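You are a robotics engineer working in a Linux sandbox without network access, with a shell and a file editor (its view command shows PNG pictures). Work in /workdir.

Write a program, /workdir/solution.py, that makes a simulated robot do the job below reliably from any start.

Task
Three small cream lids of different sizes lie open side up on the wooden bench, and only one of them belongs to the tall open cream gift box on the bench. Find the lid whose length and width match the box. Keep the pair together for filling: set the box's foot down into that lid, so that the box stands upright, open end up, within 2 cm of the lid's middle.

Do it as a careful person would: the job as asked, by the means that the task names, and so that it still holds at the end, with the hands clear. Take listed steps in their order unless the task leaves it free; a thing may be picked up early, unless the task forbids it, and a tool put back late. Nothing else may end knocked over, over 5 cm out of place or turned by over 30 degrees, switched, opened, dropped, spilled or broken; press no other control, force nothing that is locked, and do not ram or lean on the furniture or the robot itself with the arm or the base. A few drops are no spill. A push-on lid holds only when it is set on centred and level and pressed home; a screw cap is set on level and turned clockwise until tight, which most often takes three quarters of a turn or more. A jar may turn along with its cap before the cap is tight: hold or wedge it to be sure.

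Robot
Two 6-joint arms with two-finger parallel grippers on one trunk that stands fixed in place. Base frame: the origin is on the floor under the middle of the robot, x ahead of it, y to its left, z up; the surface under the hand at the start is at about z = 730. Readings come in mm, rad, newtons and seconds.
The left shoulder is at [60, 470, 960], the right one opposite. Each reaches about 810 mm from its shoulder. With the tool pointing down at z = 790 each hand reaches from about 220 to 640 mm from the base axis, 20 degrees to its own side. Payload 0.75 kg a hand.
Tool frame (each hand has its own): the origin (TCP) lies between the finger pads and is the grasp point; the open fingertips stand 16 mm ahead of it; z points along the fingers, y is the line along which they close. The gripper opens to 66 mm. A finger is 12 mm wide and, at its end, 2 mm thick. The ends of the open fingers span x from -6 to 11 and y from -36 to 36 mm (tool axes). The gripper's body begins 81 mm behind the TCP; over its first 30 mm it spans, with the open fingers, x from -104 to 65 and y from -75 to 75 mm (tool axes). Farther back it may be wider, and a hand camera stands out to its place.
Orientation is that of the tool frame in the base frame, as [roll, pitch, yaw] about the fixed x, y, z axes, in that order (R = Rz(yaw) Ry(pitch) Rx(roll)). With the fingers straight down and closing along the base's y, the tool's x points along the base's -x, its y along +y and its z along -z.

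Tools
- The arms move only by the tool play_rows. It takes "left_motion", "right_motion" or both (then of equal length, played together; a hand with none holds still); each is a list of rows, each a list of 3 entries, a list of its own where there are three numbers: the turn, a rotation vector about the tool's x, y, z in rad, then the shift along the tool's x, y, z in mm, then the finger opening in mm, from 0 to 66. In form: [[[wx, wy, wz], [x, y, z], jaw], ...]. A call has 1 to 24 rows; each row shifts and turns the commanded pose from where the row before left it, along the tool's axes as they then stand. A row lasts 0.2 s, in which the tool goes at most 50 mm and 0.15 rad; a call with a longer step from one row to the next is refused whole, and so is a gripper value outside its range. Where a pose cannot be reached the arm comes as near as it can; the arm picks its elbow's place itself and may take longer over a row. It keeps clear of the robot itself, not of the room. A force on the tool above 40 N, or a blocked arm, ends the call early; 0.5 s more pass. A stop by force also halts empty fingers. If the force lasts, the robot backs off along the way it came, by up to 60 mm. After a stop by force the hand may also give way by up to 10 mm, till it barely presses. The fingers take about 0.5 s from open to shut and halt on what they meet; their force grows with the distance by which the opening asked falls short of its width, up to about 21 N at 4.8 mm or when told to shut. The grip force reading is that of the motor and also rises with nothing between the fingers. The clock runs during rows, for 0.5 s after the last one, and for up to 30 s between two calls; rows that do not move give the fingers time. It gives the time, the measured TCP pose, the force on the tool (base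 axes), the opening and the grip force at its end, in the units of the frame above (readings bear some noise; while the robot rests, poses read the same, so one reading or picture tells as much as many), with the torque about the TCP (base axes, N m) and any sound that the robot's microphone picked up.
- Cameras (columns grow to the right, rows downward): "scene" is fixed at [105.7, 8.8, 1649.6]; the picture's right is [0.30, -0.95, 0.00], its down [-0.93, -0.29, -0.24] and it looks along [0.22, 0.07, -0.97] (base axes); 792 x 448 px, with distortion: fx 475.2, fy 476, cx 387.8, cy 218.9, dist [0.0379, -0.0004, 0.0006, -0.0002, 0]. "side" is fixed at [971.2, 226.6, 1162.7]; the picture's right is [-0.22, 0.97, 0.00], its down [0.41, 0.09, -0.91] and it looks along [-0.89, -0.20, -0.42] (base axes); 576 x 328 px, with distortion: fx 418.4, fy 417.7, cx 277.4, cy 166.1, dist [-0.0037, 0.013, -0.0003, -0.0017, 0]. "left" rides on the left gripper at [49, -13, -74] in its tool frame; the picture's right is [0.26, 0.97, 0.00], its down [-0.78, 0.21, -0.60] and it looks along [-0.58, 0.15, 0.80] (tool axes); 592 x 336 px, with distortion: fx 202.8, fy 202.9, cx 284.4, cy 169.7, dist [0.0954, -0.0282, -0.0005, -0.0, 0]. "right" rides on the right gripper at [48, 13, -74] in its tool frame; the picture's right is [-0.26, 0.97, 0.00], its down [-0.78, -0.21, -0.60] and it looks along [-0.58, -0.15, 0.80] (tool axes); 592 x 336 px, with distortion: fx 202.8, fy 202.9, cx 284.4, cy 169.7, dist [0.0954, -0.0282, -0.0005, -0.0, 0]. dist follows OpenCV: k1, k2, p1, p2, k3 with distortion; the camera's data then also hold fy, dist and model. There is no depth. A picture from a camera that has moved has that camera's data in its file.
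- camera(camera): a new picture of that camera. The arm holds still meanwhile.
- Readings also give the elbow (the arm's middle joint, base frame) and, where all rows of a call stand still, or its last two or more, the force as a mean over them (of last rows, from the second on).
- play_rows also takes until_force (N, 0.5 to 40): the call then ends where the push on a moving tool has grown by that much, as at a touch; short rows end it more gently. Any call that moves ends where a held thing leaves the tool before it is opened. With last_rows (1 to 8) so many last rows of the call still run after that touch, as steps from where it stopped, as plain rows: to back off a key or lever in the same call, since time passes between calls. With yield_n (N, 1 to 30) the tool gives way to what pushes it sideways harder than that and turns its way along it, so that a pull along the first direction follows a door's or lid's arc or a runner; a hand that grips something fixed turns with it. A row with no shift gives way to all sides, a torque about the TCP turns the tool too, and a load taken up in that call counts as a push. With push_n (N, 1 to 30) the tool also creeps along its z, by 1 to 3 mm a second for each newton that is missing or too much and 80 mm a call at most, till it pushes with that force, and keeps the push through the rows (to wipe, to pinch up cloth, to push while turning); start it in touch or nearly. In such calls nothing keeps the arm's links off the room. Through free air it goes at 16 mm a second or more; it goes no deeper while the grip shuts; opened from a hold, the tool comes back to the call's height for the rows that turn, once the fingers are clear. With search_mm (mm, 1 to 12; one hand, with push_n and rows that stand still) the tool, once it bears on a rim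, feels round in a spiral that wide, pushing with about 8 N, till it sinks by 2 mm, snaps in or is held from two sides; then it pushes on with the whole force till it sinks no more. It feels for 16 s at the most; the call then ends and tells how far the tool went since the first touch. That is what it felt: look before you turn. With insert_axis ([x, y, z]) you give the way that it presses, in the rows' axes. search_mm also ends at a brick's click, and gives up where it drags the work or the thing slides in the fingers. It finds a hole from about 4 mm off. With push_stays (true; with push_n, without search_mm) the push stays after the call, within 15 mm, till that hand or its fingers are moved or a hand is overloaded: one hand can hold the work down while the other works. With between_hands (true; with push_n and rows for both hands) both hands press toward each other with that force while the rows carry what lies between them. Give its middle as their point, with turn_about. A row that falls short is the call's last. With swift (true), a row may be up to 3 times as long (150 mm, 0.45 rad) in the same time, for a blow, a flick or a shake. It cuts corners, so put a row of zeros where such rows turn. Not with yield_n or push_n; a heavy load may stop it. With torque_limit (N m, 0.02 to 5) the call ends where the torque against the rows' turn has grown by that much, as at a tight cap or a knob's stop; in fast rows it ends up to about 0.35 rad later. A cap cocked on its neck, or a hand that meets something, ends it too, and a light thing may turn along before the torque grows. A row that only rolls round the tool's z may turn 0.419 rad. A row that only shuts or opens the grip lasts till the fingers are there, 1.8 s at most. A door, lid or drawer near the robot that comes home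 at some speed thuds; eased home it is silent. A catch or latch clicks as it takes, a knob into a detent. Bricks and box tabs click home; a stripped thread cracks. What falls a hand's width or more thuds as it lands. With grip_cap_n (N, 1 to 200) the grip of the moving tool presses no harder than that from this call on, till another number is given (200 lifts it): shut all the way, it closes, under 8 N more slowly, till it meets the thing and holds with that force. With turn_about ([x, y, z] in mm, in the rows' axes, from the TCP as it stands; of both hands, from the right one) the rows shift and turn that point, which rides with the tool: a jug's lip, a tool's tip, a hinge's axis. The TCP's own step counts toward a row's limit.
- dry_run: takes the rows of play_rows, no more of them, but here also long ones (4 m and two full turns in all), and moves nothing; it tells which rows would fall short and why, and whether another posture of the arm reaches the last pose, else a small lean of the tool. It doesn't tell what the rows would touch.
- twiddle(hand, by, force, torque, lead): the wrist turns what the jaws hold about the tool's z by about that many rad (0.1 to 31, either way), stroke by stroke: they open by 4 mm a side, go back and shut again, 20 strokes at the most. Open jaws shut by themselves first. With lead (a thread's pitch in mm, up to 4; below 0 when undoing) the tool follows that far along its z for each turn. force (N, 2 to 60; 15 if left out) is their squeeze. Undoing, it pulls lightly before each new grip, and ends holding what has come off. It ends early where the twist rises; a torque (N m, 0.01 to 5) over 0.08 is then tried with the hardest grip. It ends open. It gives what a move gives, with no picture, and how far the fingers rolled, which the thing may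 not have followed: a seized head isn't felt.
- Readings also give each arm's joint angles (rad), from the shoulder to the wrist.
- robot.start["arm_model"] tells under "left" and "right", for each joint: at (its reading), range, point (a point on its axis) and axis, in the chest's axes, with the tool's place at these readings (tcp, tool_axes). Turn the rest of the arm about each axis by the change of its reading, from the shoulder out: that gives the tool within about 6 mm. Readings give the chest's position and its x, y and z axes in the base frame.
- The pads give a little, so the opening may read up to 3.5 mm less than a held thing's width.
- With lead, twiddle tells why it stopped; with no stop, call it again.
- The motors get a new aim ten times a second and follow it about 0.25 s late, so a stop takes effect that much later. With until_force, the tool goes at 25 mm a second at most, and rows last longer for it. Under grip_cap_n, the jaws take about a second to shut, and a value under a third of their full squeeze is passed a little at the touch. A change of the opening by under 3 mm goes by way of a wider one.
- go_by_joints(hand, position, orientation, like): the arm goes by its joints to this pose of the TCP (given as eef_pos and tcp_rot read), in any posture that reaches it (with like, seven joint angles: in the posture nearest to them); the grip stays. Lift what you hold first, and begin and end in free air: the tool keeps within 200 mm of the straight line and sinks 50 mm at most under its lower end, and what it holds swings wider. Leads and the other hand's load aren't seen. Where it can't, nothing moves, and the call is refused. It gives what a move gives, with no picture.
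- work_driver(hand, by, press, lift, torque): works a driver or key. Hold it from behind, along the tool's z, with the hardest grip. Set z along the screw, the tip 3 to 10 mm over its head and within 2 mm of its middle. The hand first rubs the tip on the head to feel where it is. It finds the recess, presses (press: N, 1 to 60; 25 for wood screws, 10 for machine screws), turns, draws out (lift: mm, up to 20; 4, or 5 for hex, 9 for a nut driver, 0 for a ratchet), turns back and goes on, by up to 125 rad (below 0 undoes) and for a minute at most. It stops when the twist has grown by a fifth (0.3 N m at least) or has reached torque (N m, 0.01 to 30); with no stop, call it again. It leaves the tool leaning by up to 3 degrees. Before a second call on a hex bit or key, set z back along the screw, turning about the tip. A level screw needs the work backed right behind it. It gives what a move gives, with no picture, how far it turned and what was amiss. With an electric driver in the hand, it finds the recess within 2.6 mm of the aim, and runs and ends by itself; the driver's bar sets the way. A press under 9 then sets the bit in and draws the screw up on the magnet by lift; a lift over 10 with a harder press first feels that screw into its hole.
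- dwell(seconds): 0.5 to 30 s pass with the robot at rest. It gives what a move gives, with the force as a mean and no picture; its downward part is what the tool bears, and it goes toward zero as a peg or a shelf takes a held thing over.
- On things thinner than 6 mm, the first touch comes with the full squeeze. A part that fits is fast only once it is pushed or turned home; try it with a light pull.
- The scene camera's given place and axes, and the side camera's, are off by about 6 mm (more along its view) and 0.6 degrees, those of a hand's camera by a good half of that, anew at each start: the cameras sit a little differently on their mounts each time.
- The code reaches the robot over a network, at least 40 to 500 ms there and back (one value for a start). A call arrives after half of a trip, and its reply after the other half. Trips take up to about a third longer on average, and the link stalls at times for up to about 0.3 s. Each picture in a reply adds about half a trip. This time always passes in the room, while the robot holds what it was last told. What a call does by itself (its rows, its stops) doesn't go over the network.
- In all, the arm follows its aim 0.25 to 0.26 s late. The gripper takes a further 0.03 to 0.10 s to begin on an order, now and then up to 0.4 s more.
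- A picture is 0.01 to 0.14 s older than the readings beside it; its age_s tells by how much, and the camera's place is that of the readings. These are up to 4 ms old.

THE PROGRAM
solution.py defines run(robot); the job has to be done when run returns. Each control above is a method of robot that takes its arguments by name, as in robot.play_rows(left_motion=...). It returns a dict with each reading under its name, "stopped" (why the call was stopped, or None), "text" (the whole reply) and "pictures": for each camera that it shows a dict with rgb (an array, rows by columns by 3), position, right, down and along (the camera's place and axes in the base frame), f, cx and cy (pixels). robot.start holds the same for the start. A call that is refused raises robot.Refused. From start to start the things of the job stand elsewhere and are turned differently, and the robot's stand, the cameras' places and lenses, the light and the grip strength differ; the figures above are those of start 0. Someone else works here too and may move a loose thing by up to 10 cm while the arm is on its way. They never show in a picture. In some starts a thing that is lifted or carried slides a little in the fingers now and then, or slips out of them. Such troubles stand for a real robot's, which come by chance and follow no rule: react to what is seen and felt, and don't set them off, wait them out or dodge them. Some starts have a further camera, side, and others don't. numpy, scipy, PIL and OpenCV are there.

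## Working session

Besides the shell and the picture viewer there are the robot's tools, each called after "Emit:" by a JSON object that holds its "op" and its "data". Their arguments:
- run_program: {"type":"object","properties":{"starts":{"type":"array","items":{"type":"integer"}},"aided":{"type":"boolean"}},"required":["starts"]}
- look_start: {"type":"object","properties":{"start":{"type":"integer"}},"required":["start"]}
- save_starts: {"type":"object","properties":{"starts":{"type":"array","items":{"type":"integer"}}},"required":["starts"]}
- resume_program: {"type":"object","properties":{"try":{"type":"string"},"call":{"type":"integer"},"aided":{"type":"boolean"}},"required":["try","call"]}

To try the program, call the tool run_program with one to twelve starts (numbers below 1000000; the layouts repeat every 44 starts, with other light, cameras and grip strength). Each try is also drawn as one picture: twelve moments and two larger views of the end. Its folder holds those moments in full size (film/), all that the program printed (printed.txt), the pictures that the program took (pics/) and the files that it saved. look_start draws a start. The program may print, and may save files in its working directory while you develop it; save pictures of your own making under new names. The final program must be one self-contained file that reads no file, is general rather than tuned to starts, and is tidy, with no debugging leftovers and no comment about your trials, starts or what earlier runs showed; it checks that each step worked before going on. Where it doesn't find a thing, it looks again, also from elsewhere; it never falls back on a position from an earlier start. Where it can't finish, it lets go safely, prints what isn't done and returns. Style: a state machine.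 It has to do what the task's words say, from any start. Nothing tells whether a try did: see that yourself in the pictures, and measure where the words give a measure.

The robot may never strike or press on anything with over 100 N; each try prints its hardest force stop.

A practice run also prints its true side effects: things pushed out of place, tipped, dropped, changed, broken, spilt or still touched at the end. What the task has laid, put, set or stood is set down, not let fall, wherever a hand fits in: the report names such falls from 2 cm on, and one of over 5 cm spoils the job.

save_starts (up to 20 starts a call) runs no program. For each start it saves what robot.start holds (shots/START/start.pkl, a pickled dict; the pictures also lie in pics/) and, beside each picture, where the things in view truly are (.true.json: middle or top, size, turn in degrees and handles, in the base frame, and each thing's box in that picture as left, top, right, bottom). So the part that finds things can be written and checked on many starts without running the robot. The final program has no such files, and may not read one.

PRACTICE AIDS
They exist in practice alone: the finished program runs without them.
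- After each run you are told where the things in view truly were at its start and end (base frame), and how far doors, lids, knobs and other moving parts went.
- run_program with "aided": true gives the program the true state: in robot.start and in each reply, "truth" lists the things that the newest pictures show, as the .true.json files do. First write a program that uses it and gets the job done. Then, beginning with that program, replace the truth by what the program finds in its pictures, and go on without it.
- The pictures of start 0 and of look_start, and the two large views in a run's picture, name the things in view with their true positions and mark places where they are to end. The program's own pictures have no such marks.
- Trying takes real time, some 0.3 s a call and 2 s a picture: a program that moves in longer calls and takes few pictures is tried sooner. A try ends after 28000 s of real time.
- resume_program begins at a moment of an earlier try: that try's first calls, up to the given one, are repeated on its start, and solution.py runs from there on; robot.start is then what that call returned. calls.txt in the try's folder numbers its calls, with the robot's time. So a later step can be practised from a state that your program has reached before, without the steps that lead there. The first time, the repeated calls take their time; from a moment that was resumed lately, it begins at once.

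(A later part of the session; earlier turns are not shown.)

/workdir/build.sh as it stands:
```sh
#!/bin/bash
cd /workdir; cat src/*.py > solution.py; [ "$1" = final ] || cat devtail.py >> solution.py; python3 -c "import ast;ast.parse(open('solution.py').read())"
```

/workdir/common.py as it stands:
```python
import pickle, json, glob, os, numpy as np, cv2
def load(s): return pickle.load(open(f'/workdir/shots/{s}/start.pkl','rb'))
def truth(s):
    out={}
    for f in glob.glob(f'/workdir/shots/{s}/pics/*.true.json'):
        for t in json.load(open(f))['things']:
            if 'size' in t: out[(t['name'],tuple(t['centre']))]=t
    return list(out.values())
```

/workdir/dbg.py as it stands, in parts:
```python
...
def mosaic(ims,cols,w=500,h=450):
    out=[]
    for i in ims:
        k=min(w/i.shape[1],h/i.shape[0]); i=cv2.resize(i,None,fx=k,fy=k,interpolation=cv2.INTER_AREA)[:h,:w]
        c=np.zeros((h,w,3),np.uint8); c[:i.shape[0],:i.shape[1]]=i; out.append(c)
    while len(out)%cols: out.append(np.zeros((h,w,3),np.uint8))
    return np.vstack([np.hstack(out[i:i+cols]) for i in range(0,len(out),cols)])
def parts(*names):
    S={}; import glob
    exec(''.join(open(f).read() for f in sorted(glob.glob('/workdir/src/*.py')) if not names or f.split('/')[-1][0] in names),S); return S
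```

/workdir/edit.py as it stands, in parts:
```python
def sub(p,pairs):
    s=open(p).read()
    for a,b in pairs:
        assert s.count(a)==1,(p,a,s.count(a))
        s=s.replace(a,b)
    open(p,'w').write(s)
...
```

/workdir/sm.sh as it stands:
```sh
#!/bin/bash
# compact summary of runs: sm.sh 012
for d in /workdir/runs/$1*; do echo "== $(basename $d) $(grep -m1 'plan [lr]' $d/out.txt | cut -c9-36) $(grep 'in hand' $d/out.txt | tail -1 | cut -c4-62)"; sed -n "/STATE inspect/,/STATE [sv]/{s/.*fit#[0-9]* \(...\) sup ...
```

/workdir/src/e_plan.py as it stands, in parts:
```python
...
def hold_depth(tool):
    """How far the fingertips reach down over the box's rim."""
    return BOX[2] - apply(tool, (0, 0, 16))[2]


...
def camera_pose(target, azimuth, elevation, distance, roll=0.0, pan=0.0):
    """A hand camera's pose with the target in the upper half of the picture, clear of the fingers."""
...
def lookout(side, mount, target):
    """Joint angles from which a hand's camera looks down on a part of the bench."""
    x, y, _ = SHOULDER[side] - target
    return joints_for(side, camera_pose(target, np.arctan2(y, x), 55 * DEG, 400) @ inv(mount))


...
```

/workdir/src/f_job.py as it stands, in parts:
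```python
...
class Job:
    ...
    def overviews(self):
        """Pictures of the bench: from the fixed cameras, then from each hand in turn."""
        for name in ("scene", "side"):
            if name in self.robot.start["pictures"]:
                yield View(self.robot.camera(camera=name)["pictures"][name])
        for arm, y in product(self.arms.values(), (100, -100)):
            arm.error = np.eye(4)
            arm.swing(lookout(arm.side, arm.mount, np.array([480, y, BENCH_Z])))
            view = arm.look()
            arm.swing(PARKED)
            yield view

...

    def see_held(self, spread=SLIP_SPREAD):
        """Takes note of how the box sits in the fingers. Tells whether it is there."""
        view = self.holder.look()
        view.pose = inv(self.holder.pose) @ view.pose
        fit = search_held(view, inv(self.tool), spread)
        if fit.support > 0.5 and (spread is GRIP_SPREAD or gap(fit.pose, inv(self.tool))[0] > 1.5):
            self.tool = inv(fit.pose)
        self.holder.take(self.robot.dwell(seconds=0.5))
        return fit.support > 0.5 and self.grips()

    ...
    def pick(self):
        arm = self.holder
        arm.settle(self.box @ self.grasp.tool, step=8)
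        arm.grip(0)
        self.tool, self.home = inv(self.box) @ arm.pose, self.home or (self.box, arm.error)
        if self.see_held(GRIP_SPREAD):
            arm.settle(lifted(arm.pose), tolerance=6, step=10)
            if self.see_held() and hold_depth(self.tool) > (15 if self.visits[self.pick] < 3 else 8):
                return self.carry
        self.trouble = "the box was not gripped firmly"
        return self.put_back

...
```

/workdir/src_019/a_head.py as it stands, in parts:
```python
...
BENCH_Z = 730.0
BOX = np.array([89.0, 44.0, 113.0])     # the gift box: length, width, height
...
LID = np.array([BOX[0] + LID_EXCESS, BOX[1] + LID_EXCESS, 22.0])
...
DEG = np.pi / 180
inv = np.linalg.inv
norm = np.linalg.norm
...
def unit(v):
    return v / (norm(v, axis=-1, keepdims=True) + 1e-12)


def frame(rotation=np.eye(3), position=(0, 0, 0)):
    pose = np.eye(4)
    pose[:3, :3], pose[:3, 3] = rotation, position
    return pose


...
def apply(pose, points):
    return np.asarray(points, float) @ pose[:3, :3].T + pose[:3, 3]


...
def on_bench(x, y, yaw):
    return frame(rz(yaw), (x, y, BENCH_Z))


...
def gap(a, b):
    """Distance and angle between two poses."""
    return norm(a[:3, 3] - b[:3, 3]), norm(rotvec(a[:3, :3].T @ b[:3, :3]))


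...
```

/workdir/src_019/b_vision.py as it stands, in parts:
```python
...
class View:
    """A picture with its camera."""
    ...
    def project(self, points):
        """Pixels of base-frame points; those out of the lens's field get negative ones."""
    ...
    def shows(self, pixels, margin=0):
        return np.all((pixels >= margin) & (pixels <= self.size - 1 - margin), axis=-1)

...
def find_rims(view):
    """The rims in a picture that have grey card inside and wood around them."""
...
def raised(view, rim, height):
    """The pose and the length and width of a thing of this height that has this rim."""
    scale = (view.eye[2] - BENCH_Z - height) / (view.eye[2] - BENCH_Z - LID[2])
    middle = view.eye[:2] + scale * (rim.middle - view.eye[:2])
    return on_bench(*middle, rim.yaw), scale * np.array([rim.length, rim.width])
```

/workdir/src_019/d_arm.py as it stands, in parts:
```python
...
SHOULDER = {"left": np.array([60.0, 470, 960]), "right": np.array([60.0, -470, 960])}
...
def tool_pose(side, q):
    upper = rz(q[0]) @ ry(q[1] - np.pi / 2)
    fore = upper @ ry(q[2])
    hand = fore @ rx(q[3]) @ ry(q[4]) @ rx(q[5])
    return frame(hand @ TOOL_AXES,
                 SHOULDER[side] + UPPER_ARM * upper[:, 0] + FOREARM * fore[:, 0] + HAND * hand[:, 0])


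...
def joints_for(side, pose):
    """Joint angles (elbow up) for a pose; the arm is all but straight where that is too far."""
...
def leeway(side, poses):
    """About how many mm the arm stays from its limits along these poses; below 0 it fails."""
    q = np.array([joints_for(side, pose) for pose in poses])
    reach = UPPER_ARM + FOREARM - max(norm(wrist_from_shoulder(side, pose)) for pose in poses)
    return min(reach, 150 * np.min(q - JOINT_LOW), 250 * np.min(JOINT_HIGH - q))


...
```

Emit:
{"op": "run_program", "data": {"starts": [45,49], "aided": true}}

```text
start 45: the program ran to its end; ended at 210 s after 96 calls; force stops 0; side effects: none; picture: runs/022_start45/film.png
truly, at the start (base frame, mm): wide gift box middle [356.0, -25.0, 786.0], turned -45.0 degrees; wide gift box lid middle [478.0, 10.0, 741.0], turned 106.0 degrees; slim gift box lid middle [355.0, 129.0, 741.0], turned -45.0 degrees; front left blank near short wall middle [374.0, 242.0, 731.0], turned to 0.0 degrees (shut 0.0, open 90.0); front right blank near short wall middle [488.0, 127.0, 731.0], turned to 0.0 degrees (shut 0.0, open 90.0); front left blank right long wall middle [462.0, 250.0, 731.0], turned to 0.0 degrees (shut 0.0, open 90.0); box blank middle [417.0, 290.0, 731.0], turned -42.0 degrees; front right blank left long wall middle [498.0, 215.0, 731.0], turned to 0.0 degrees (shut 0.0, open 90.0); maroon gift box lid middle [468.0, -168.0, 736.0], turned -45.0 degrees; front left blank left long wall middle [373.0, 330.0, 731.0], turned to 0.0 degrees (shut 0.0, open 90.0); box blank middle [537.0, 170.0, 731.0], turned -49.0 degrees; front left blank far short wall middle [461.0, 338.0, 731.0], turned to 0.0 degrees (shut 0.0, open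 90.0); front right blank right long wall middle [577.0, 124.0, 731.0], turned to 0.0 degrees (shut 0.0, open 90.0); batch card middle [269.0, 396.0, 731.0], turned -45.0 degrees; front right blank far short wall middle [587.0, 212.0, 731.0], turned to 0.0 degrees (shut 0.0, open 90.0); rear right blank near short wall middle [624.0, 261.0, 731.0], turned to 0.0 degrees (shut 0.0, open 90.0)
truly, at the end (base frame, mm): wide gift box middle [462.0, 9.0, 788.0], turned -75.0 degrees; wide gift box lid middle [462.0, 10.0, 741.0], turned 105.0 degrees; batch card middle [269.0, 396.0, 731.0], turned -45.0 degrees; bone folder middle [364.0, 485.0, 733.0], turned -37.0 degrees; ink pad middle [205.0, 544.0, 738.0], turned -45.0 degrees; rubber stamp middle [156.0, 636.0, 769.0], turned -45.0 degrees; front left blank left long wall middle [373.0, 330.0, 731.0], turned to 0.0 degrees (shut 0.0, open 90.0); banded bundle of 20 blanks middle [481.0, 580.0, 750.0], turned -43.0 degrees; front left blank far short wall middle [461.0, 338.0, 731.0], turned to 0.0 degrees (shut 0.0, open 90.0); box blank middle [417.0, 290.0, 731.0], turned -42.0 degrees; front left blank near short wall middle [374.0, 242.0, 731.0], turned to 0.0 degrees (shut 0.0, open 90.0); top bench blank left long wall middle [529.0, 486.0, 735.0], turned to -0.0 degrees (shut 0.0, open 90.0); middle bench blank left long wall middle [530.0, 488.0, 733.0], turned to 0.0 degrees (shut 0.0, open 90.0); top bench blank near short wall middle [528.0, 398.0, 735.0], turned to -0.0 degrees (shut 0.0, open 90.0); middle bench blank near short wall middle [527.0, 399.0, 733.0], turned to 0.0 degrees (shut 0.0, open 90.0); bottom bench blank near short wall middle [528.0, 399.0, 731.0], turned to 0.0 degrees (shut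 0.0, open 90.0)
truly, parts that move: front left blank near short wall turns from 0 (shut) to 90 (open) degrees: 0 at the start, 0 to 0 on the way, 0 at the end; front right blank near short wall turns from 0 (shut) to 90 (open) degrees: 0 at the start, 0 to 0 on the way, 0 at the end; front left blank right long wall turns from 0 (shut) to 90 (open) degrees: 0 at the start, 0 to 0 on the way, 0 at the end; front right blank left long wall turns from 0 (shut) to 90 (open) degrees: 0 at the start, 0 to 0 on the way, 0 at the end; front left blank left long wall turns from 0 (shut) to 90 (open) degrees: 0 at the start, 0 to 0 on the way, 0 at the end; front left blank far short wall turns from 0 (shut) to 90 (open) degrees: 0 at the start, 0 to 0 on the way, 0 at the end; front right blank right long wall turns from 0 (shut) to 90 (open) degrees: 0 at the start, 0 to 0 on the way, 0 at the end; front right blank far short wall turns from 0 (shut) to 90 (open) degrees: 0 at the start, 0 to 0 on the way, 0 at the end
Done: the box stands in its lid.
survey plan approach pick carry tilt measure put_back survey plan approach pick carry tilt measure enter seat release inspect verify

start 49: the program ran to its end; ended at 210 s after 105 calls; force stops 0; side effects: none; picture: runs/022_start49/film.png
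truly, at the start (base frame, mm): wide gift box middle [494.0, -30.0, 786.0], turned -45.0 degrees; wide gift box lid middle [612.0, -198.0, 741.0], turned -34.0 degrees; slim gift box lid middle [355.0, 129.0, 741.0], turned -45.0 degrees; front right blank near short wall middle [488.0, 127.0, 731.0], turned to 0.0 degrees (shut 0.0, open 90.0); front left blank near short wall middle [374.0, 242.0, 731.0], turned to 0.0 degrees (shut 0.0, open 90.0); maroon gift box lid middle [469.0, -168.0, 736.0], turned -45.0 degrees; front right blank left long wall middle [498.0, 215.0, 731.0], turned to 0.0 degrees (shut 0.0, open 90.0); front left blank right long wall middle [462.0, 250.0, 731.0], turned to 0.0 degrees (shut 0.0, open 90.0); box blank middle [537.0, 170.0, 731.0], turned -49.0 degrees; box blank middle [417.0, 290.0, 731.0], turned -42.0 degrees; front right blank right long wall middle [577.0, 125.0, 731.0], turned to 0.0 degrees (shut 0.0, open 90.0); front left blank left long wall middle [372.0, 330.0, 731.0], turned to 0.0 degrees (shut 0.0, open 90.0); front right blank far short wall middle [586.0, 213.0, 731.0], turned to 0.0 degrees (shut 0.0, open 90.0); front left blank far short wall middle [461.0, 338.0, 731.0], turned to 0.0 degrees (shut 0.0, open 90.0); taped tray middle [640.0, 53.0, 739.0], turned -41.0 degrees; batch card middle [269.0, 396.0, 731.0], turned -45.0 degrees
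truly, at the end (base frame, mm): wide gift box middle [618.0, -213.0, 788.0], turned -35.0 degrees; wide gift box lid middle [618.0, -213.0, 741.0], turned -35.0 degrees; batch card middle [269.0, 396.0, 731.0], turned -45.0 degrees; bone folder middle [364.0, 485.0, 733.0], turned -37.0 degrees; ink pad middle [205.0, 544.0, 738.0], turned -45.0 degrees; rubber stamp middle [155.0, 636.0, 769.0], turned -45.0 degrees; front left blank left long wall middle [372.0, 330.0, 731.0], turned to 0.0 degrees (shut 0.0, open 90.0); banded bundle of 20 blanks middle [481.0, 580.0, 750.0], turned -43.0 degrees; front left blank far short wall middle [461.0, 338.0, 731.0], turned to 0.0 degrees (shut 0.0, open 90.0); box blank middle [417.0, 290.0, 731.0], turned -42.0 degrees; stay tape reel middle [325.0, 721.0, 739.0], turned -45.0 degrees; front left blank near short wall middle [374.0, 242.0, 731.0], turned to 0.0 degrees (shut 0.0, open 90.0); top bench blank left long wall middle [529.0, 487.0, 735.0], turned to -0.0 degrees (shut 0.0, open 90.0); top bench blank near short wall middle [528.0, 398.0, 735.0], turned to -0.0 degrees (shut 0.0, open 90.0); middle bench blank near short wall middle [527.0, 400.0, 733.0], turned to 0.0 degrees (shut 0.0, open 90.0); front left blank right long wall middle [462.0, 250.0, 731.0], turned to 0.0 degrees (shut 0.0, open 90.0)
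truly, parts that move: front right blank near short wall turns from 0 (shut) to 90 (open) degrees: 0 at the start, 0 to 0 on the way, 0 at the end; front left blank near short wall turns from 0 (shut) to 90 (open) degrees: 0 at the start, 0 to 0 on the way, 0 at the end; front right blank left long wall turns from 0 (shut) to 90 (open) degrees: 0 at the start, 0 to 0 on the way, 0 at the end; front left blank right long wall turns from 0 (shut) to 90 (open) degrees: 0 at the start, 0 to 0 on the way, 0 at the end; front right blank right long wall turns from 0 (shut) to 90 (open) degrees: 0 at the start, 0 to 0 on the way, 0 at the end; front left blank left long wall turns from 0 (shut) to 90 (open) degrees: 0 at the start, 0 to 0 on the way, 0 at the end; front right blank far short wall turns from 0 (shut) to 90 (open) degrees: 0 at the start, 0 to 0 on the way, 0 at the end; front left blank far short wall turns from 0 (shut) to 90 (open) degrees: 0 at the start, 0 to 0 on the way, 0 at the end
Done: the box stands in its lid.
survey plan approach pick carry tilt measure put_back survey plan approach pick carry tilt measure enter seat release inspect verify
```

```bash
cd /workdir && ./sm.sh 022; for d in runs/022*; do grep -E "truth|STATE (put_back|survey|plan)" $d/out.txt | awk '/put_back/{p=1} p{print; n++} n>6{exit}' | cut -c1-120; done; echo '{"box":[40,-60,25],"blind":[1,2]}' > inject.json; ./build.sh
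```

```text
== 022_start45 left width 44.0 lean 20 [ 0. in hand True [ 1.  -0.2  0. ] [ 0.2 -1.6 -0.4] width 42.9
measure put_back inset [6.4 8.9] depth -26.7 rpy [ 19. -10.7 -0.6] ERR [ 46.4 -63.5 1.5]
TE put_back the lid was not where it had been seen
measure enter inset [ 5.5 13.1] depth -23.0 rpy [ 19.9 -10.2 -1.1] ERR [-0.6 0.3 0.5] m4.1/41
seat release inset [ -7.3 -10.4] depth 22.2 rpy [0.2 1. 0.1] 
INSPECT box 0.83 83
INSPECT lid 0.78 25
== 022_start49 right width 2.0 lean 20 [-43 in hand True [ 0.   0.9 -1.3] [ 0.2  0.2 -0.3] width 0.8
measure put_back inset [8.4 6.3] depth -25.7 rpy [ 18.8 -10.7 -0.1] ERR [ 51.5 -64.7 1.5]
TE put_back the lid was not where it had been seen
measure enter inset [13. 13.] depth -31.7 rpy [18.5 12.1 -0.1] ERR [0.7 0.2 0.2] m1.0/31
seat release inset [-10.7 -7. ] depth 20.7 rpy [ 0.3 -0.2 -0.1] 
INSPECT box 0.82 55
INSPECT lid 0.81 19
STATE put_back call 33 the lid was not where it had been seen
   truth@37 box [356 -24 837] -45 t1 f50; box lid [478  10 741] 106 t0 f0;
STATE survey call 42 
   truth@47 box [355 -25 786] -45 t0 f0; box lid [478  10 741] 106 t0 f0;
STATE plan call 47 
   truth@59 box [355 -26 787] -45 t0 f0; box lid [478  10 741] 106 t0 f0;
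   truth@62 box [354 -24 838] -45 t0 f51; box lid [478  10 741] 106 t0 f0;
STATE put_back call 39 the lid was not where it had been seen
   truth@44 box [494 -31 837] -45 t0 f50; box lid [ 612 -198  741] -34 t0 f0;
STATE survey call 48 
   truth@53 box [495 -29 786] -45 t0 f0; box lid [ 612 -198  741] -34 t0 f0;
STATE plan call 53 
   truth@66 box [495 -29 787] -44 t0 f0; box lid [ 612 -198  741] -34 t0 f0;
   truth@69 box [495 -30 835] -45 t0 f48; box lid [ 612 -198  741] -34 t0 f0;
```

Emit:
{"op": "run_program", "data": {"starts": [46,50], "aided": true}}

```text
start 46: the program ran to its end; ended at 197 s after 80 calls; force stops 0; side effects: none; picture: runs/023_start46/film.png
truly, at the start (base frame, mm): wide gift box middle [371.0, -22.0, 786.0], turned -45.0 degrees; wide gift box lid middle [516.0, -1.0, 741.0], turned 178.0 degrees; slim gift box lid middle [391.0, 164.0, 741.0], turned -45.0 degrees; maroon gift box lid middle [504.0, -133.0, 736.0], turned -45.0 degrees; front left blank near short wall middle [409.0, 277.0, 731.0], turned to 0.0 degrees (shut 0.0, open 90.0); front right blank near short wall middle [524.0, 162.0, 731.0], turned to 0.0 degrees (shut 0.0, open 90.0); box blank middle [453.0, 325.0, 731.0], turned -42.0 degrees; front left blank right long wall middle [497.0, 285.0, 731.0], turned to 0.0 degrees (shut 0.0, open 90.0); front right blank left long wall middle [533.0, 250.0, 731.0], turned to 0.0 degrees (shut 0.0, open 90.0); front left blank left long wall middle [408.0, 365.0, 731.0], turned to 0.0 degrees (shut 0.0, open 90.0); box blank middle [573.0, 205.0, 731.0], turned -49.0 degrees; front left blank far short wall middle [496.0, 374.0, 731.0], turned to 0.0 degrees (shut 0.0, open 90.0);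 front right blank right long wall middle [612.0, 160.0, 731.0], turned to 0.0 degrees (shut 0.0, open 90.0); batch card middle [304.0, 431.0, 731.0], turned -45.0 degrees; front right blank far short wall middle [622.0, 248.0, 731.0], turned to 0.0 degrees (shut 0.0, open 90.0); rear right blank near short wall middle [659.0, 296.0, 731.0], turned to 0.0 degrees (shut 0.0, open 90.0)
truly, at the end (base frame, mm): wide gift box middle [532.0, 10.0, 788.0], turned -2.0 degrees; wide gift box lid middle [532.0, 10.0, 741.0], turned 178.0 degrees; batch card middle [304.0, 431.0, 731.0], turned -45.0 degrees; ink pad middle [240.0, 580.0, 738.0], turned -45.0 degrees; bone folder middle [399.0, 520.0, 733.0], turned -37.0 degrees; front left blank left long wall middle [408.0, 365.0, 731.0], turned to 0.0 degrees (shut 0.0, open 90.0); rubber stamp middle [191.0, 672.0, 769.0], turned -45.0 degrees; box blank middle [453.0, 325.0, 731.0], turned -42.0 degrees; front left blank near short wall middle [409.0, 277.0, 731.0], turned to 0.0 degrees (shut 0.0, open 90.0); front left blank far short wall middle [496.0, 374.0, 731.0], turned to 0.0 degrees (shut 0.0, open 90.0); banded bundle of 20 blanks middle [516.0, 615.0, 750.0], turned -43.0 degrees; top bench blank near short wall middle [564.0, 433.0, 735.0], turned to -0.0 degrees (shut 0.0, open 90.0); middle bench blank near short wall middle [562.0, 435.0, 733.0], turned to 0.0 degrees (shut 0.0, open 90.0); front left blank right long wall middle [497.0, 285.0, 731.0], turned to 0.0 degrees (shut 0.0, open 90.0); top bench blank left long wall middle [564.0, 522.0, 735.0], turned to -0.0 degrees (shut 0.0, open 90.0); bottom bench blank near short wall middle [563.0, 434.0, 731.0], turned to 0.0 degrees (shut 0.0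, open 90.0)
truly, parts that move: front left blank near short wall turns from 0 (shut) to 90 (open) degrees: 0 at the start, 0 to 0 on the way, 0 at the end; front right blank near short wall turns from 0 (shut) to 90 (open) degrees: 0 at the start, 0 to 0 on the way, 0 at the end; front left blank right long wall turns from 0 (shut) to 90 (open) degrees: 0 at the start, 0 to 0 on the way, 0 at the end; front right blank left long wall turns from 0 (shut) to 90 (open) degrees: 0 at the start, 0 to 0 on the way, 0 at the end; front left blank left long wall turns from 0 (shut) to 90 (open) degrees: 0 at the start, 0 to 0 on the way, 0 at the end; front left blank far short wall turns from 0 (shut) to 90 (open) degrees: 0 at the start, 0 to 0 on the way, 0 at the end; front right blank right long wall turns from 0 (shut) to 90 (open) degrees: 0 at the start, 0 to 0 on the way, 0 at the end; front right blank far short wall turns from 0 (shut) to 90 (open) degrees: 0 at the start, 0 to 0 on the way, 0 at the end
Done: the box stands in its lid.
survey survey plan approach survey plan approach pick carry tilt measure enter seat release inspect verify

start 50: the program ran to its end; ended at 183 s after 90 calls; force stops 0; side effects: none; picture: runs/023_start50/film.png
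truly, at the start (base frame, mm): wide gift box middle [316.0, 6.0, 786.0], turned -45.0 degrees; wide gift box lid middle [610.0, -112.0, 741.0], turned -77.0 degrees; slim gift box lid middle [320.0, 164.0, 741.0], turned -45.0 degrees; front right blank near short wall middle [453.0, 162.0, 731.0], turned to 0.0 degrees (shut 0.0, open 90.0); maroon gift box lid middle [433.0, -133.0, 736.0], turned -45.0 degrees; front left blank near short wall middle [338.0, 277.0, 731.0], turned to 0.0 degrees (shut 0.0, open 90.0); box blank middle [502.0, 205.0, 731.0], turned -49.0 degrees; front right blank left long wall middle [463.0, 250.0, 731.0], turned to 0.0 degrees (shut 0.0, open 90.0); front left blank right long wall middle [427.0, 285.0, 731.0], turned to 0.0 degrees (shut 0.0, open 90.0); front right blank right long wall middle [541.0, 160.0, 731.0], turned to 0.0 degrees (shut 0.0, open 90.0); box blank middle [382.0, 325.0, 731.0], turned -42.0 degrees; taped tray middle [605.0, 88.0, 739.0], turned -41.0 degrees; front right blank far short wall middle [551.0, 248.0, 731.0], turned to 0.0 degrees (shut 0.0, open 90.0); front left blank left long wall middle [337.0, 365.0, 731.0], turned to 0.0 degrees (shut 0.0, open 90.0); front left blank far short wall middle [425.0, 374.0, 731.0], turned to 0.0 degrees (shut 0.0, open 90.0); rear right blank near short wall middle [588.0, 296.0, 731.0], turned to 0.0 degrees (shut 0.0, open 90.0)
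truly, at the end (base frame, mm): wide gift box middle [604.0, -108.0, 788.0], turned -78.0 degrees; wide gift box lid middle [603.0, -108.0, 741.0], turned -78.0 degrees; batch card middle [233.0, 431.0, 731.0], turned -45.0 degrees; bone folder middle [329.0, 520.0, 733.0], turned -37.0 degrees; front left blank left long wall middle [337.0, 365.0, 731.0], turned to 0.0 degrees (shut 0.0, open 90.0); box blank middle [382.0, 325.0, 731.0], turned -42.0 degrees; front left blank far short wall middle [425.0, 374.0, 731.0], turned to 0.0 degrees (shut 0.0, open 90.0); front left blank near short wall middle [338.0, 277.0, 731.0], turned to 0.0 degrees (shut 0.0, open 90.0); banded bundle of 20 blanks middle [445.0, 615.0, 750.0], turned -43.0 degrees; top bench blank near short wall middle [493.0, 433.0, 735.0], turned to -0.0 degrees (shut 0.0, open 90.0); middle bench blank near short wall middle [491.0, 435.0, 733.0], turned to 0.0 degrees (shut 0.0, open 90.0); bottom bench blank near short wall middle [492.0, 434.0, 731.0], turned to 0.0 degrees (shut 0.0, open 90.0); top bench blank left long wall middle [493.0, 522.0, 735.0], turned to -0.0 degrees (shut 0.0, open 90.0); front left blank right long wall middle [427.0, 285.0, 731.0], turned to 0.0 degrees (shut 0.0, open 90.0); box blank middle [537.0, 481.0, 735.0], turned -43.0 degrees; front right blank left long wall middle [463.0, 250.0, 731.0], turned to 0.0 degrees (shut 0.0, open 90.0)
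truly, parts that move: front right blank near short wall turns from 0 (shut) to 90 (open) degrees: 0 at the start, 0 to 0 on the way, 0 at the end; front left blank near short wall turns from 0 (shut) to 90 (open) degrees: 0 at the start, 0 to 0 on the way, 0 at the end; front right blank left long wall turns from 0 (shut) to 90 (open) degrees: 0 at the start, 0 to 0 on the way, 0 at the end; front left blank right long wall turns from 0 (shut) to 90 (open) degrees: 0 at the start, 0 to 0 on the way, 0 at the end; front right blank right long wall turns from 0 (shut) to 90 (open) degrees: 0 at the start, 0 to 0 on the way, 0 at the end; front right blank far short wall turns from 0 (shut) to 90 (open) degrees: 0 at the start, 0 to 0 on the way, 0 at the end; front left blank left long wall turns from 0 (shut) to 90 (open) degrees: 0 at the start, 0 to 0 on the way, 0 at the end; front left blank far short wall turns from 0 (shut) to 90 (open) degrees: 0 at the start, 0 to 0 on the way, 0 at the end
Done: the box stands in its lid.
survey survey plan approach survey plan approach pick carry tilt measure enter seat release inspect verify
```

```bash
cd /workdir && for d in runs/023*; do echo == $d; grep -E "identify|STATE (survey|plan|approach)|INJECT|sight False" $d/out.txt | cut -c1-150; done; ./sm.sh 023
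```

```text
== runs/023_start46
STATE survey call 0 
   identify [array([375.6, -21.4, 135. ]), array([524.1,   0.6, 177.5])] eye [ 193.7  -95.9 1622.3]
   identify [None, array([518.9, -14.9, 177.5])] eye [ 584.9  671.5 1045.3]
   identify [None, array([516.5,  15.8,   0. ])] eye [ 307.2  252.1 1057.3]
   identify [None, array([515.8,   9.8,   0. ])] eye [ 343.9   84.7 1055.2]
   identify [None, array([518.9,   2.4, 177.5])] eye [ 343.5  -85.8 1055.2]
   identify [None, None] eye [ 304.9 -253.5 1058.2]
STATE survey call 16 the box was not found
   identify [array([375.6, -21.4, 135. ]), array([523.3,   0.7, 177.5])] eye [ 193.7  -95.9 1622.3]
STATE plan call 17 
   INJECT box [40, -60, 25]
STATE approach call 17 
   sight False off grasp [-21.   -1.6  92.8] err [0. 0. 0.] [0. 0. 0.]
STATE survey call 21 the box was not where it had been seen
   identify [array([375.6, -21.4, 135. ]), array([523.3,   0.7, 177.5])] eye [ 193.7  -95.9 1622.3]
STATE plan call 25 
STATE approach call 25 
   identify [array([540.2,  11.9, 177.5]), None] eye [ 193.7  -95.9 1622.3]
== runs/023_start50
STATE survey call 0 
   identify [array([326.3,   4.9, 135. ]), array([ 619.9, -111.2,  102.5])] eye [ 122.7  105.5 1656.7]
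   identify [None, None] eye [ 700.4  647.7 1158.8]
   identify [None, None] eye [ 306.9  254.1 1058.2]
   identify [None, array([624.6, -97.9,  95. ])] eye [ 342.7   88.1 1056.9]
   identify [None, array([ 608.5, -111.2,  105. ])] eye [ 343.3  -84.1 1057.3]
   identify [None, None] eye [ 307.4 -254.6 1058.5]
STATE survey call 16 the box was not found
   identify [array([326.3,   4.9, 135. ]), array([ 619.9, -111.2,  102.5])] eye [ 122.7  105.5 1656.7]
STATE plan call 17 
   INJECT box [40, -60, 25]
STATE approach call 17 
   sight False off grasp [-0.5 18.5 67.2] err [0. 0. 0.] [0. 0. 0.]
STATE survey call 20 the box was not where it had been seen
   identify [array([326.5,   4.9, 137.5]), array([ 619.9, -111.2,  102.5])] eye [ 122.7  105.5 1656.7]
STATE plan call 23 
STATE approach call 23 
   identify [array([ 611.9, -107.7,  102.5]), None] eye [ 122.7  105.5 1656.7]
== 023_start46 left width 44.0 lean 30 [-24 in hand True [-24.5  -0.5  29.8] [  0.1 -42.8  -0.6] width 
TE survey the box was not found
sight False off grasp [-21. -1.6 92.8] err [0. 0. 0.] [0. 0. 0.]
TE survey the box was not where it had been seen
measure enter inset [14.1 -7.2] depth -14.4 rpy [-15.5 11.6 0.9] ERR [ 0.1 0.6 -0.5] m0.3/59
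seat release inset [-12.9 -10. ] depth 18.3 rpy [ 0.1 -0.6 0.2] 
INSPECT box 0.81 45
INSPECT lid 0.39 11
INSPECT box 0.75 68
INSPECT lid 0.63 24
== 023_start50 right width 2.0 lean 30 [-43 in hand True [ 0.4 -0.3  2.1] [-0.8 -0.2  0.2] width 1.0
TE survey the box was not found
sight False off grasp [-0.5 18.5 67.2] err [0. 0. 0.] [0. 0. 0.]
TE survey the box was not where it had been seen
measure enter inset [3.9 9.2] depth -20.6 rpy [-19.8 10.4 -2.9] ERR [-2.4 1.6 0.2] m44.8/52 m70.1/77 m8.3/25
seat release inset [-9.5 -6.7] depth 20.3 rpy [-0.5 0.3 -0.4] 
INSPECT box 0.85 35
INSPECT lid 0.84 19
```

```bash
cd /workdir && sed -n '/STATE pick/,$p' runs/023_start46/out.txt | cut -c1-150; ls runs/023_start46/pics | head -30
```

```text
STATE pick call 35 
   truth@38 box [373 -22 787] -45 t0 f0; box lid [516  -1 741] 178 t0 f0;
   fit#5 box sup 0.86 n 66 d [-2.9  1.5  0.6] [ 0.2 -0.4 -0.5]
   in hand True [-0.1 -0.7 -0.6] [ 0.4  0.  -0.2] width 42.6
   truth@41 box [364 -11 802] -45 t32 f0; box lid [516  -1 741] 178 t0 f0;
   fit#6 box sup 0.93 n 33 d [51.7  0.3  3. ] [-0.4 32.5 -0.1]
   in hand True [-18.2  -0.5  21.1] [  0.1 -32.4  -0.6] width 42.6
STATE carry call 42 
   truth@44 box [510   6 815] -2 t12 f20; box lid [518  -2 741] 178 t0 f0;
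   fit#7 box sup 0.91 n 29 d [20.6 -0.2 -5.6] [ 0.  10.4 -0.1]
   in hand True [-24.5  -0.5  29.8] [  0.1 -42.8  -0.6] width 42.6
STATE tilt call 45 
STATE measure call 47 
   truth@50 box [519  20 837] -1 t20 f39; box lid [518  -2 741] 178 t0 f0;
   fit#8 box sup 0.94 n 27 d [ 0.  -0.  -0.1] [ 0. -0.  0.]
   in hand True [-24.5  -0.5  29.8] [  0.1 -42.8  -0.6] width 42.6
   truth@52 box [519  21 837] -1 t20 f39; box lid [518  -2 741] 178 t0 f0;
   fit#9 lid sup 0.91 n 37 d [-4.3 -3.4 -3.5] [-0.7  0.7 -1.4]
   fit#10 box sup 0.89 n 58 d [-0.1 12.6 -2.7] [ 2.4 -0.7  0.5]
   sight [-39.6  62.5 -67.2] eye dist 243
   truth@56 box [519  21 835] -1 t20 f37; box lid [518  -2 741] 178 t0 f0;
   fit#11 box sup 0.92 n 27 d [-0.5  0.   0.5] [ 0.  -0.6  0.1]
   in hand True [-24.5  -0.5  29.8] [  0.1 -42.8  -0.6] width 42.6
   fit#12 lid sup 0.91 n 39 d [ 0.5 -3.1 -0.5] [-0.6  0.3 -0.2]
   fit#13 box sup 0.78 n 52 d [ 1.  13.4 -2.8] [ 2.5 -0.6  0.4]
   sight [ 53.   65.5 -53.8] eye dist 294
   triangulate miss 0.3 angle 59
   measure enter call 58 inset [14.1 -7.2] depth -14.4 rpy [-15.5  11.6   0.9] ERR [ 0.1  0.6 -0.5]
STATE enter call 58 
   lead_to True call 59 inset [ 9.5 10.5] depth -10.2 rpy [-19.   11.2   0. ] 
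   truth@60 box [523   8 831] -2 t22 f33; box lid [518  -2 741] 178 t0 f0;
   fit#14 box sup 0.96 n 26 d [ 0.2 -0.4 -0.4] [ 0.1 -0.1 -0.1]
   in hand True [-24.5  -0.5  29.8] [  0.1 -42.8  -0.6] width 42.6
   lead_to True call 62 inset [9.4 9.5] depth 9.6 rpy [-18.9  11.1   0. ] 
STATE seat call 62 
   truth@66 box [532  10 788] -2 t0 f2; box lid [532  10 741] 178 t0 f0;
   fit#15 box sup 0.96 n 30 d [-0.5  0.1  0.6] [-0.  -0.5  0.1]
   in hand True [-24.5  -0.5  29.8] [  0.1 -42.8  -0.6] width 42.6
   seat release call 67 inset [-12.9 -10. ] depth 18.3 rpy [ 0.1 -0.6  0.2] 
STATE release call 67 
STATE inspect call 69 
   fit#16 box sup 0.81 n 45 d [ 4.  10.  -1.8] [ 2.  -0.7  1.2]
   fit#17 lid sup 0.39 n 11 d [-1.5  2.  -0.9] [-0.6 -1.9  1.6]
   fit#18 box sup 0.75 n 68 d [-0.9  4.6  0.1] [ 1.  -0.4  0.5]
   fit#19 lid sup 0.63 n 24 d [-0.4  0.4 -0.2] [0.5 0.2 0.4]
STATE verify call 74 
   identify [array([540.2,  11.9, 177.5]), None] eye [ 193.7  -95.9 1622.3]
000_left.json
000_left.png
000_right.json
000_right.png
000_scene.json
000_scene.png
000_side.json
000_side.png
004_scene.json
004_scene.png
005_side.json
005_side.png
008_left.json
008_left.png
012_left.json
012_left.png
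016_right.json
016_right.png
020_right.json
020_right.png
022_scene.json
022_scene.png
027_left.json
027_left.png
033_scene.json
033_scene.png
037_left.json
037_left.png
039_left.json
039_left.png
```

```bash
cd /workdir && cat slides.py; python3 slides.py 012 013 016 017 018 019 020 021 022 023 | cut -c1-220
```

```text
import sys,glob,re,numpy as np
for d in sorted(sum([glob.glob(f'/workdir/runs/{a}*') for a in sys.argv[1:]],[])):
    last=None; st=''; out=[]; g=''
    try: L=open(d+'/out.txt').read().splitlines()
    except: continue
    for l in L:
        if l.startswith('STATE'): st=l.split()[1]
        if 'plan left' in l or 'plan right' in l: g=' '.join(l.split()[1:6:2]); out.append('|'+g)
        if st=='pick' and l.startswith('STATE'): last=np.zeros(6)
        if 'in hand' in l and last is not None:
            v=np.array([float(x) for x in re.findall(r'-?\d+\.\d*',l)[:6]])
            if np.linalg.norm(v[:3]-last[:3])>4: out.append(f"{st}{np.round(v-last).astype(int)}")
            last=v
    print(d.split('/')[-1],' '.join(out))
012_start10 |left 44.0 30
012_start5 |right 2.0 25
012_start7 |right 2.0 30
012_start9 |right 2.0 25
013_start11 |right 2.0 30 pick[ 0  0 -4  0  0  0]
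013_start12 |left 44.0 20 measure[1 0 7 0 0 0] |left 44.0 20 pick[ -2  -2 -12   0   1  -1] measure[-3 -4  2 -1  1 -1] measure[ 3  4 -2  1 -1  1] |left 44.0 20
013_start13 |right 44.0 40 lift_out[-4 -1  2  1 -1 -1] put_back[-3  0  4 -1 -3 -1] |right 44.0 30 pick[-3  3 -1  0  0  1]
013_start14 |right 44.0 30 |right 44.0 30 pick[-2  4  1 -1  0  0] |right 44.0 30 pick[1 3 2 0 0 0] |right 44.0 30 pick[ 2  3 -4  0 -1  0] measure[-1  0  5  0 -1  0] measure[ 4 -2  0  2  0  0] |right 44.0 30
013_start2 |right 44.0 40 pick[-4  1 -3  0  0 -2] carry[ 4 -2  0  0 -1  0]
013_start3 |left 44.0 20 |left 44.0 20
013_start4 |left 44.0 30 |left 44.0 30
013_start8 |right 2.0 30 |right 2.0 30
016_start12 |left 44.0 20 pick[ 2 -1  7  0  1  0]
016_start13 |right 44.0 40 carry[-1  5  4  1  1  4]
016_start14 |right 44.0 30 pick[2 3 8 0 5 0] carry[1 0 4 0 2 0]
016_start3 |left 44.0 20
016_start4 |left 44.0 30 pick[0 0 4 0 0 0] carry[0 0 7 0 1 0]
017_start15 |right 2.0 20 pick[ 0  7  8 -2  1  0]
017_start17 |right 2.0 20
017_start18 |right 2.0 30
017_start19 |right 44.0 40 pick[  6   1  20 -13  19  -7] |right 2.0 25 pick[0 1 4 0 0 0] carry[ 6  4  1 -2  0  0] enter[ 6  6  5  1  1 -1]
017_start20 |right 2.0 25
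017_start21 |right 44.0 20 pick[0 0 6 0 0 0] carry[0 0 7 0 0 0]
017_start22 |right 44.0 30
017_start23 |right 2.0 30 carry[ 0  1  6 -3  0  0]
018_start19 |right 44.0 40
019_start24 |left 44.0 30
020_start25 |left 2.0 30
020_start26 |left 44.0 10 pick[0 0 5 0 0 0]
020_start27 |left 44.0 30
020_start28 |right 44.0 10 carry[ 0  0  6  0 -1  0]
020_start29 |right 2.0 30 carry[ 0  4  3 -2 -1  0]
020_start30 |left 44.0 30
020_start31 |right 2.0 30
021_start44 |right 44.0 30 carry[-1  0  6  0 -3  0] put_back[-1  0  4  0 -2  0] |right 44.0 30 carry[-1  0  4  0 -4  0] |right 44.0 30 pick[-2  0  7  0 -5  0] carry[-1  0 10  0 -3  0] put_back[-1  0  5  0 -2  0] |right 4
022_start45 |left 44.0 20 pick[ 0  0  5 -1  0  0] |left 44.0 20
022_start49 |right 2.0 20 |right 2.0 20
023_start46 |left 44.0 30 |left 44.0 30 pick[-18   0  22   0 -32   0] carry[ -6   0   9   0 -10   0]
023_start50 |right 2.0 30 |right 2.0 30
```

```bash
cd /workdir && cat > t_lo.py <<'E'
import dbg,json,glob,cv2,sys,numpy as np
globals().update(dbg.parts()); np.set_printoptions(precision=1,suppress=True)
ims=[]
for run,box in (('023_start46',(371,-22)),('023_start50',(316,6))):
    for f in sorted(glob.glob(f'runs/{run}/pics/0[012]*_[lr]*.json'))[2:6]:
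        d=json.load(open(f)); d['rgb']=cv2.imread(f[:-4]+'png')[:,:,::-1]; v=View(d); ims.append(d['rgb'][:,:,::-1])
        print(f[5:],[(raised(v,r,113)[0][:2,3].round(),raised(v,r,113)[1].round(),round(r.score,2),round(r.shade,2)) for r in find_rims(v) if norm(raised(v,r,113)[0][:2,3]-box)<30])
cv2.imwrite('v/a.png',dbg.mosaic(ims,3,560,318))
E
python3 t_lo.py
```

```text
023_start46/pics/008_left.json []
023_start46/pics/012_left.json []
023_start46/pics/016_right.json []
023_start46/pics/020_right.json []
023_start50/pics/008_left.json []
023_start50/pics/012_left.json []
023_start50/pics/016_right.json []
023_start50/pics/020_right.json []
```

View /workdir/v/a.png

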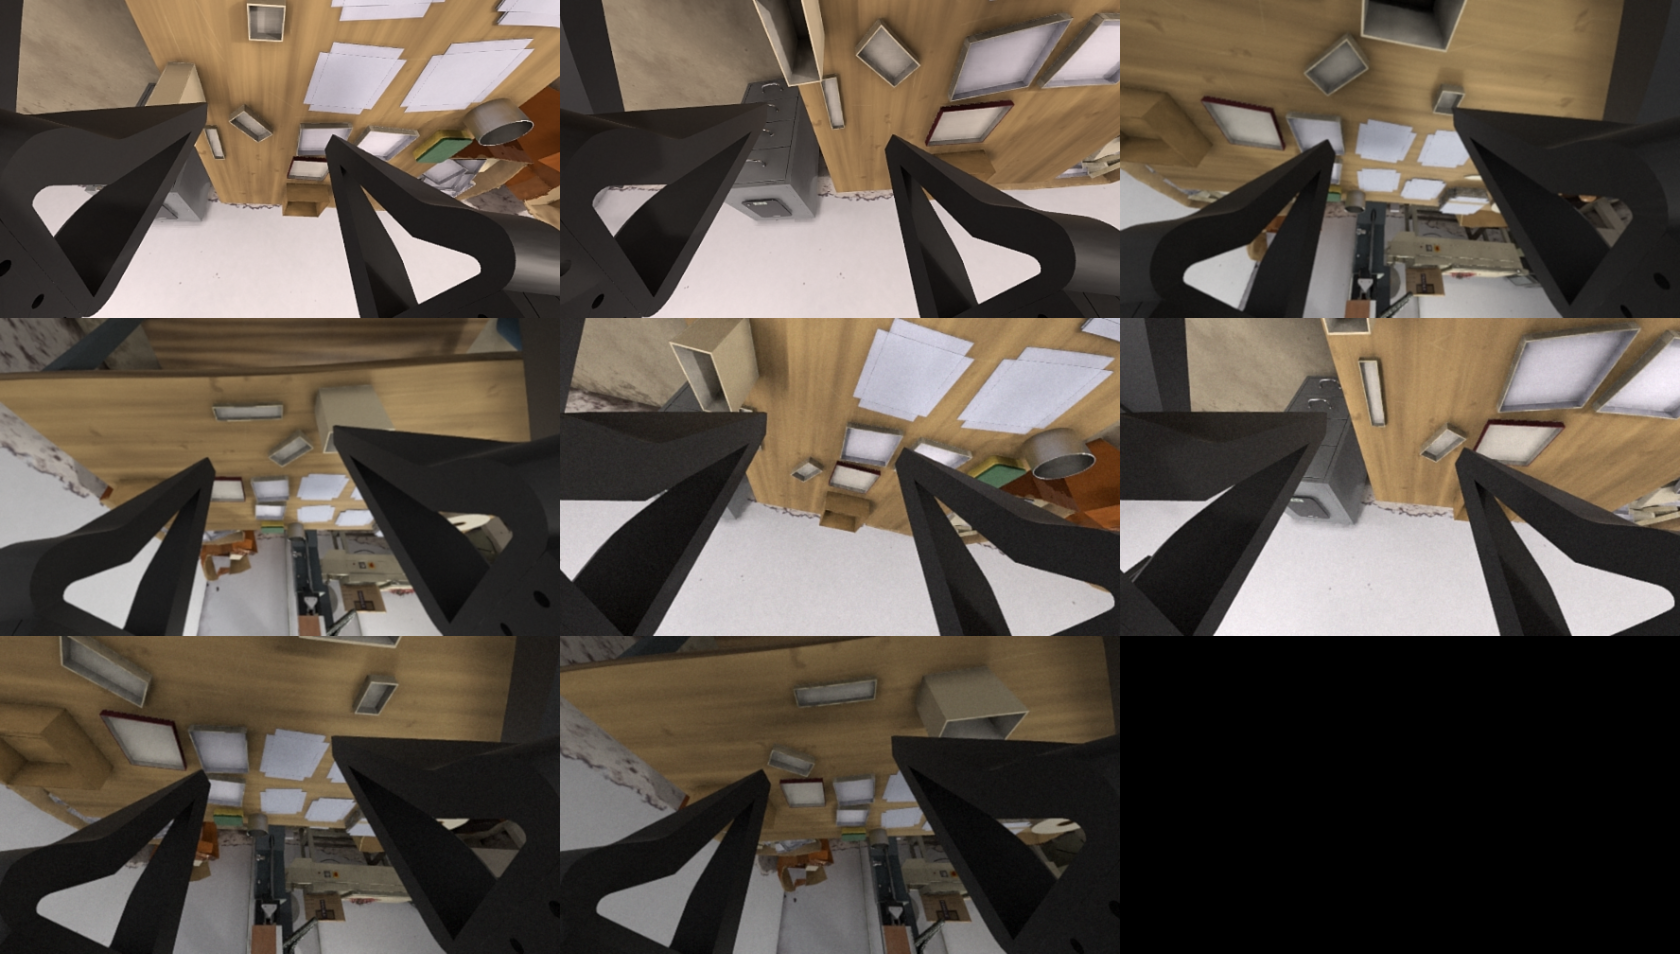

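```bash
cd /workdir && cat > t_lo2.py <<'E'
from common import *; from dbg import *
S=parts('a','b','c','d','e'); globals().update(S); np.set_printoptions(precision=2,suppress=True,linewidth=160)
B=[];L=[]
for s in range(32):
    T={t['name']:t for t in truth(s)}; b,l=T['wide gift box'],T['wide gift box lid']
    B.append(on_bench(*b['centre'][:2],b['yaw']*DEG)); L.append(on_bench(*l['centre'][:2],l['yaw']*DEG))
for P in (B,L): X=np.array([p[:2,3] for p in P]); print(X.min(0),X.max(0),X.mean(0))
print(np.array([p[:2,3] for p in B]).round().astype(int).tolist())
st=load(0); V={};M={}
for o in SHOULDER:
    V[o]=View(st['pictures'][o]); tool=frame(Rotation.from_euler('xyz',st[o+'_tcp_rot']).as_matrix(),st[o+'_eef_pos']); M[o]=inv(tool)@V[o].pose
    m=(V[o].rgb[...,0]<V[o].black); m[:90]=0; V[o].free=cv2.erode((~m).astype(np.uint8),np.ones((15,15)))>0
def seen(o,q,p,size):
    v=V[o]; v.pose=tool_pose(o,q)@M[o]
    pts=apply(p,[(x*size[0]/2,y*size[1]/2,size[2]) for x in(-1,0,1) for y in (-1,0,1)]); px=v.project(pts)
    return v.shows(px,12).all() and v.free[px[:,1].astype(int),px[:,0].astype(int)].all() and unit(v.eye-pts[4])[2]>0.72
R=[]
for el,dist,xs,ys in product((55,65,75),(400,450,500,550),((380,520),(340,500),(420,560),(320,440,560)),((0,),(80,),(-80,))):
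    Q=[]
    for o,x,y in product(SHOULDER,xs,ys):
        t=np.array([x,y*(1 if o=='left' else -1),BENCH_Z]); a,b,_=SHOULDER[o]-t
        pose=camera_pose(t,np.arctan2(b,a),el*DEG,dist)@inv(M[o])
        Q.append((o,joints_for(o,pose),leeway(o,[pose])))
    lee=min(q[2] for q in Q)
    nb=np.array([sum(seen(o,q,p,BOX) for o,q,_ in Q) for p in B]); nl=np.array([sum(seen(o,q,p,LID) for o,q,_ in Q) for p in L])
    R.append(((nb>0).sum()+(nl>0).sum()+.1*(nb>1).sum()+.1*(nl>1).sum()-100*(lee<10),el,dist,xs,ys,round(lee),(nb>0).sum(),(nb>1).sum(),(nl>0).sum(),(nl>1).sum()))
for r in sorted(R,reverse=True)[:12]: print(r[1:])
E
python3 t_lo2.py | sed 's/np.int64//g'
```

```text
[266. -55.] [531. 136.] [378.44  30.5 ]
[ 402. -210.] [631.  88.] [541.97 -66.31]
[[266, 66], [356, -25], [371, -22], [296, 43], [531, 16], [494, -30], [316, 6], [423, 75], [409, 52], [408, -32], [467, 132], [424, 76], [310, 33], [381, -22], [353, -1], [373, 66], [349, -30], [453, -1], [401, 97], [332, 69], [355, 113], [342, 40], [300, 21], [419, 16], [389, 30], [426, 49], [294, 136], [369, -55], [313, 43], [448, -17], [408, 49], [334, -17]]
(55, 550, (320, 440, 560), (0,), 86, (32), (31), (32), (22))
(65, 550, (320, 440, 560), (80,), 16, (32), (32), (31), (26))
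(65, 500, (380, 520), (0,), 11, (32), (26), (32), (20))
(55, 550, (420, 560), (0,), 86, (31), (27), (32), (23))
(55, 550, (380, 520), (-80,), 64, (32), (25), (31), (25))
(55, 550, (320, 440, 560), (-80,), 43, (32), (29), (30), (27))
(65, 500, (340, 500), (0,), 22, (31), (28), (32), (17))
(55, 500, (320, 440, 560), (0,), 91, (32), (23), (31), (21))
(55, 550, (420, 560), (-80,), 43, (32), (25), (30), (27))
(65, 550, (420, 560), (80,), 16, (31), (26), (31), (25))
(65, 550, (380, 520), (80,), 39, (32), (29), (29), (19))
(65, 550, (340, 500), (80,), 49, (32), (27), (29), (18))
```

```bash
cd /workdir && python3 - <<'E'
from edit import *
sub('src/e_plan.py',[('55 * DEG, 400) @ inv(mount))','55 * DEG, 550) @ inv(mount))')])
sub('src/f_job.py',[('for arm, y in product(self.arms.values(), (100, -100)):','for x, arm in product((440, 320, 560), self.arms.values()):'),
('np.array([480, y, BENCH_Z])','np.array([x, 0, BENCH_Z])'),
('''            if self.see_held() and hold_depth(self.tool) > (15 if self.visits[self.pick] < 3 else 8):
''','''            if self.see_held() and self.holds_well(strictly=self.visits[self.pick] < 4):
'''),
('''    def see_held(self, spread''','''    def holds_well(self, strictly):
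        slide, pivot = gap(self.tool, self.grasp.tool)
        if strictly:
            return slide < 15 and pivot < 15 * DEG and hold_depth(self.tool) > 15
        return hold_depth(self.tool) > 8

    def see_held(self, spread''')])
E
echo '{"blind":[1,2]}' > inject.json; ./build.sh
```

```text
(no output)
```

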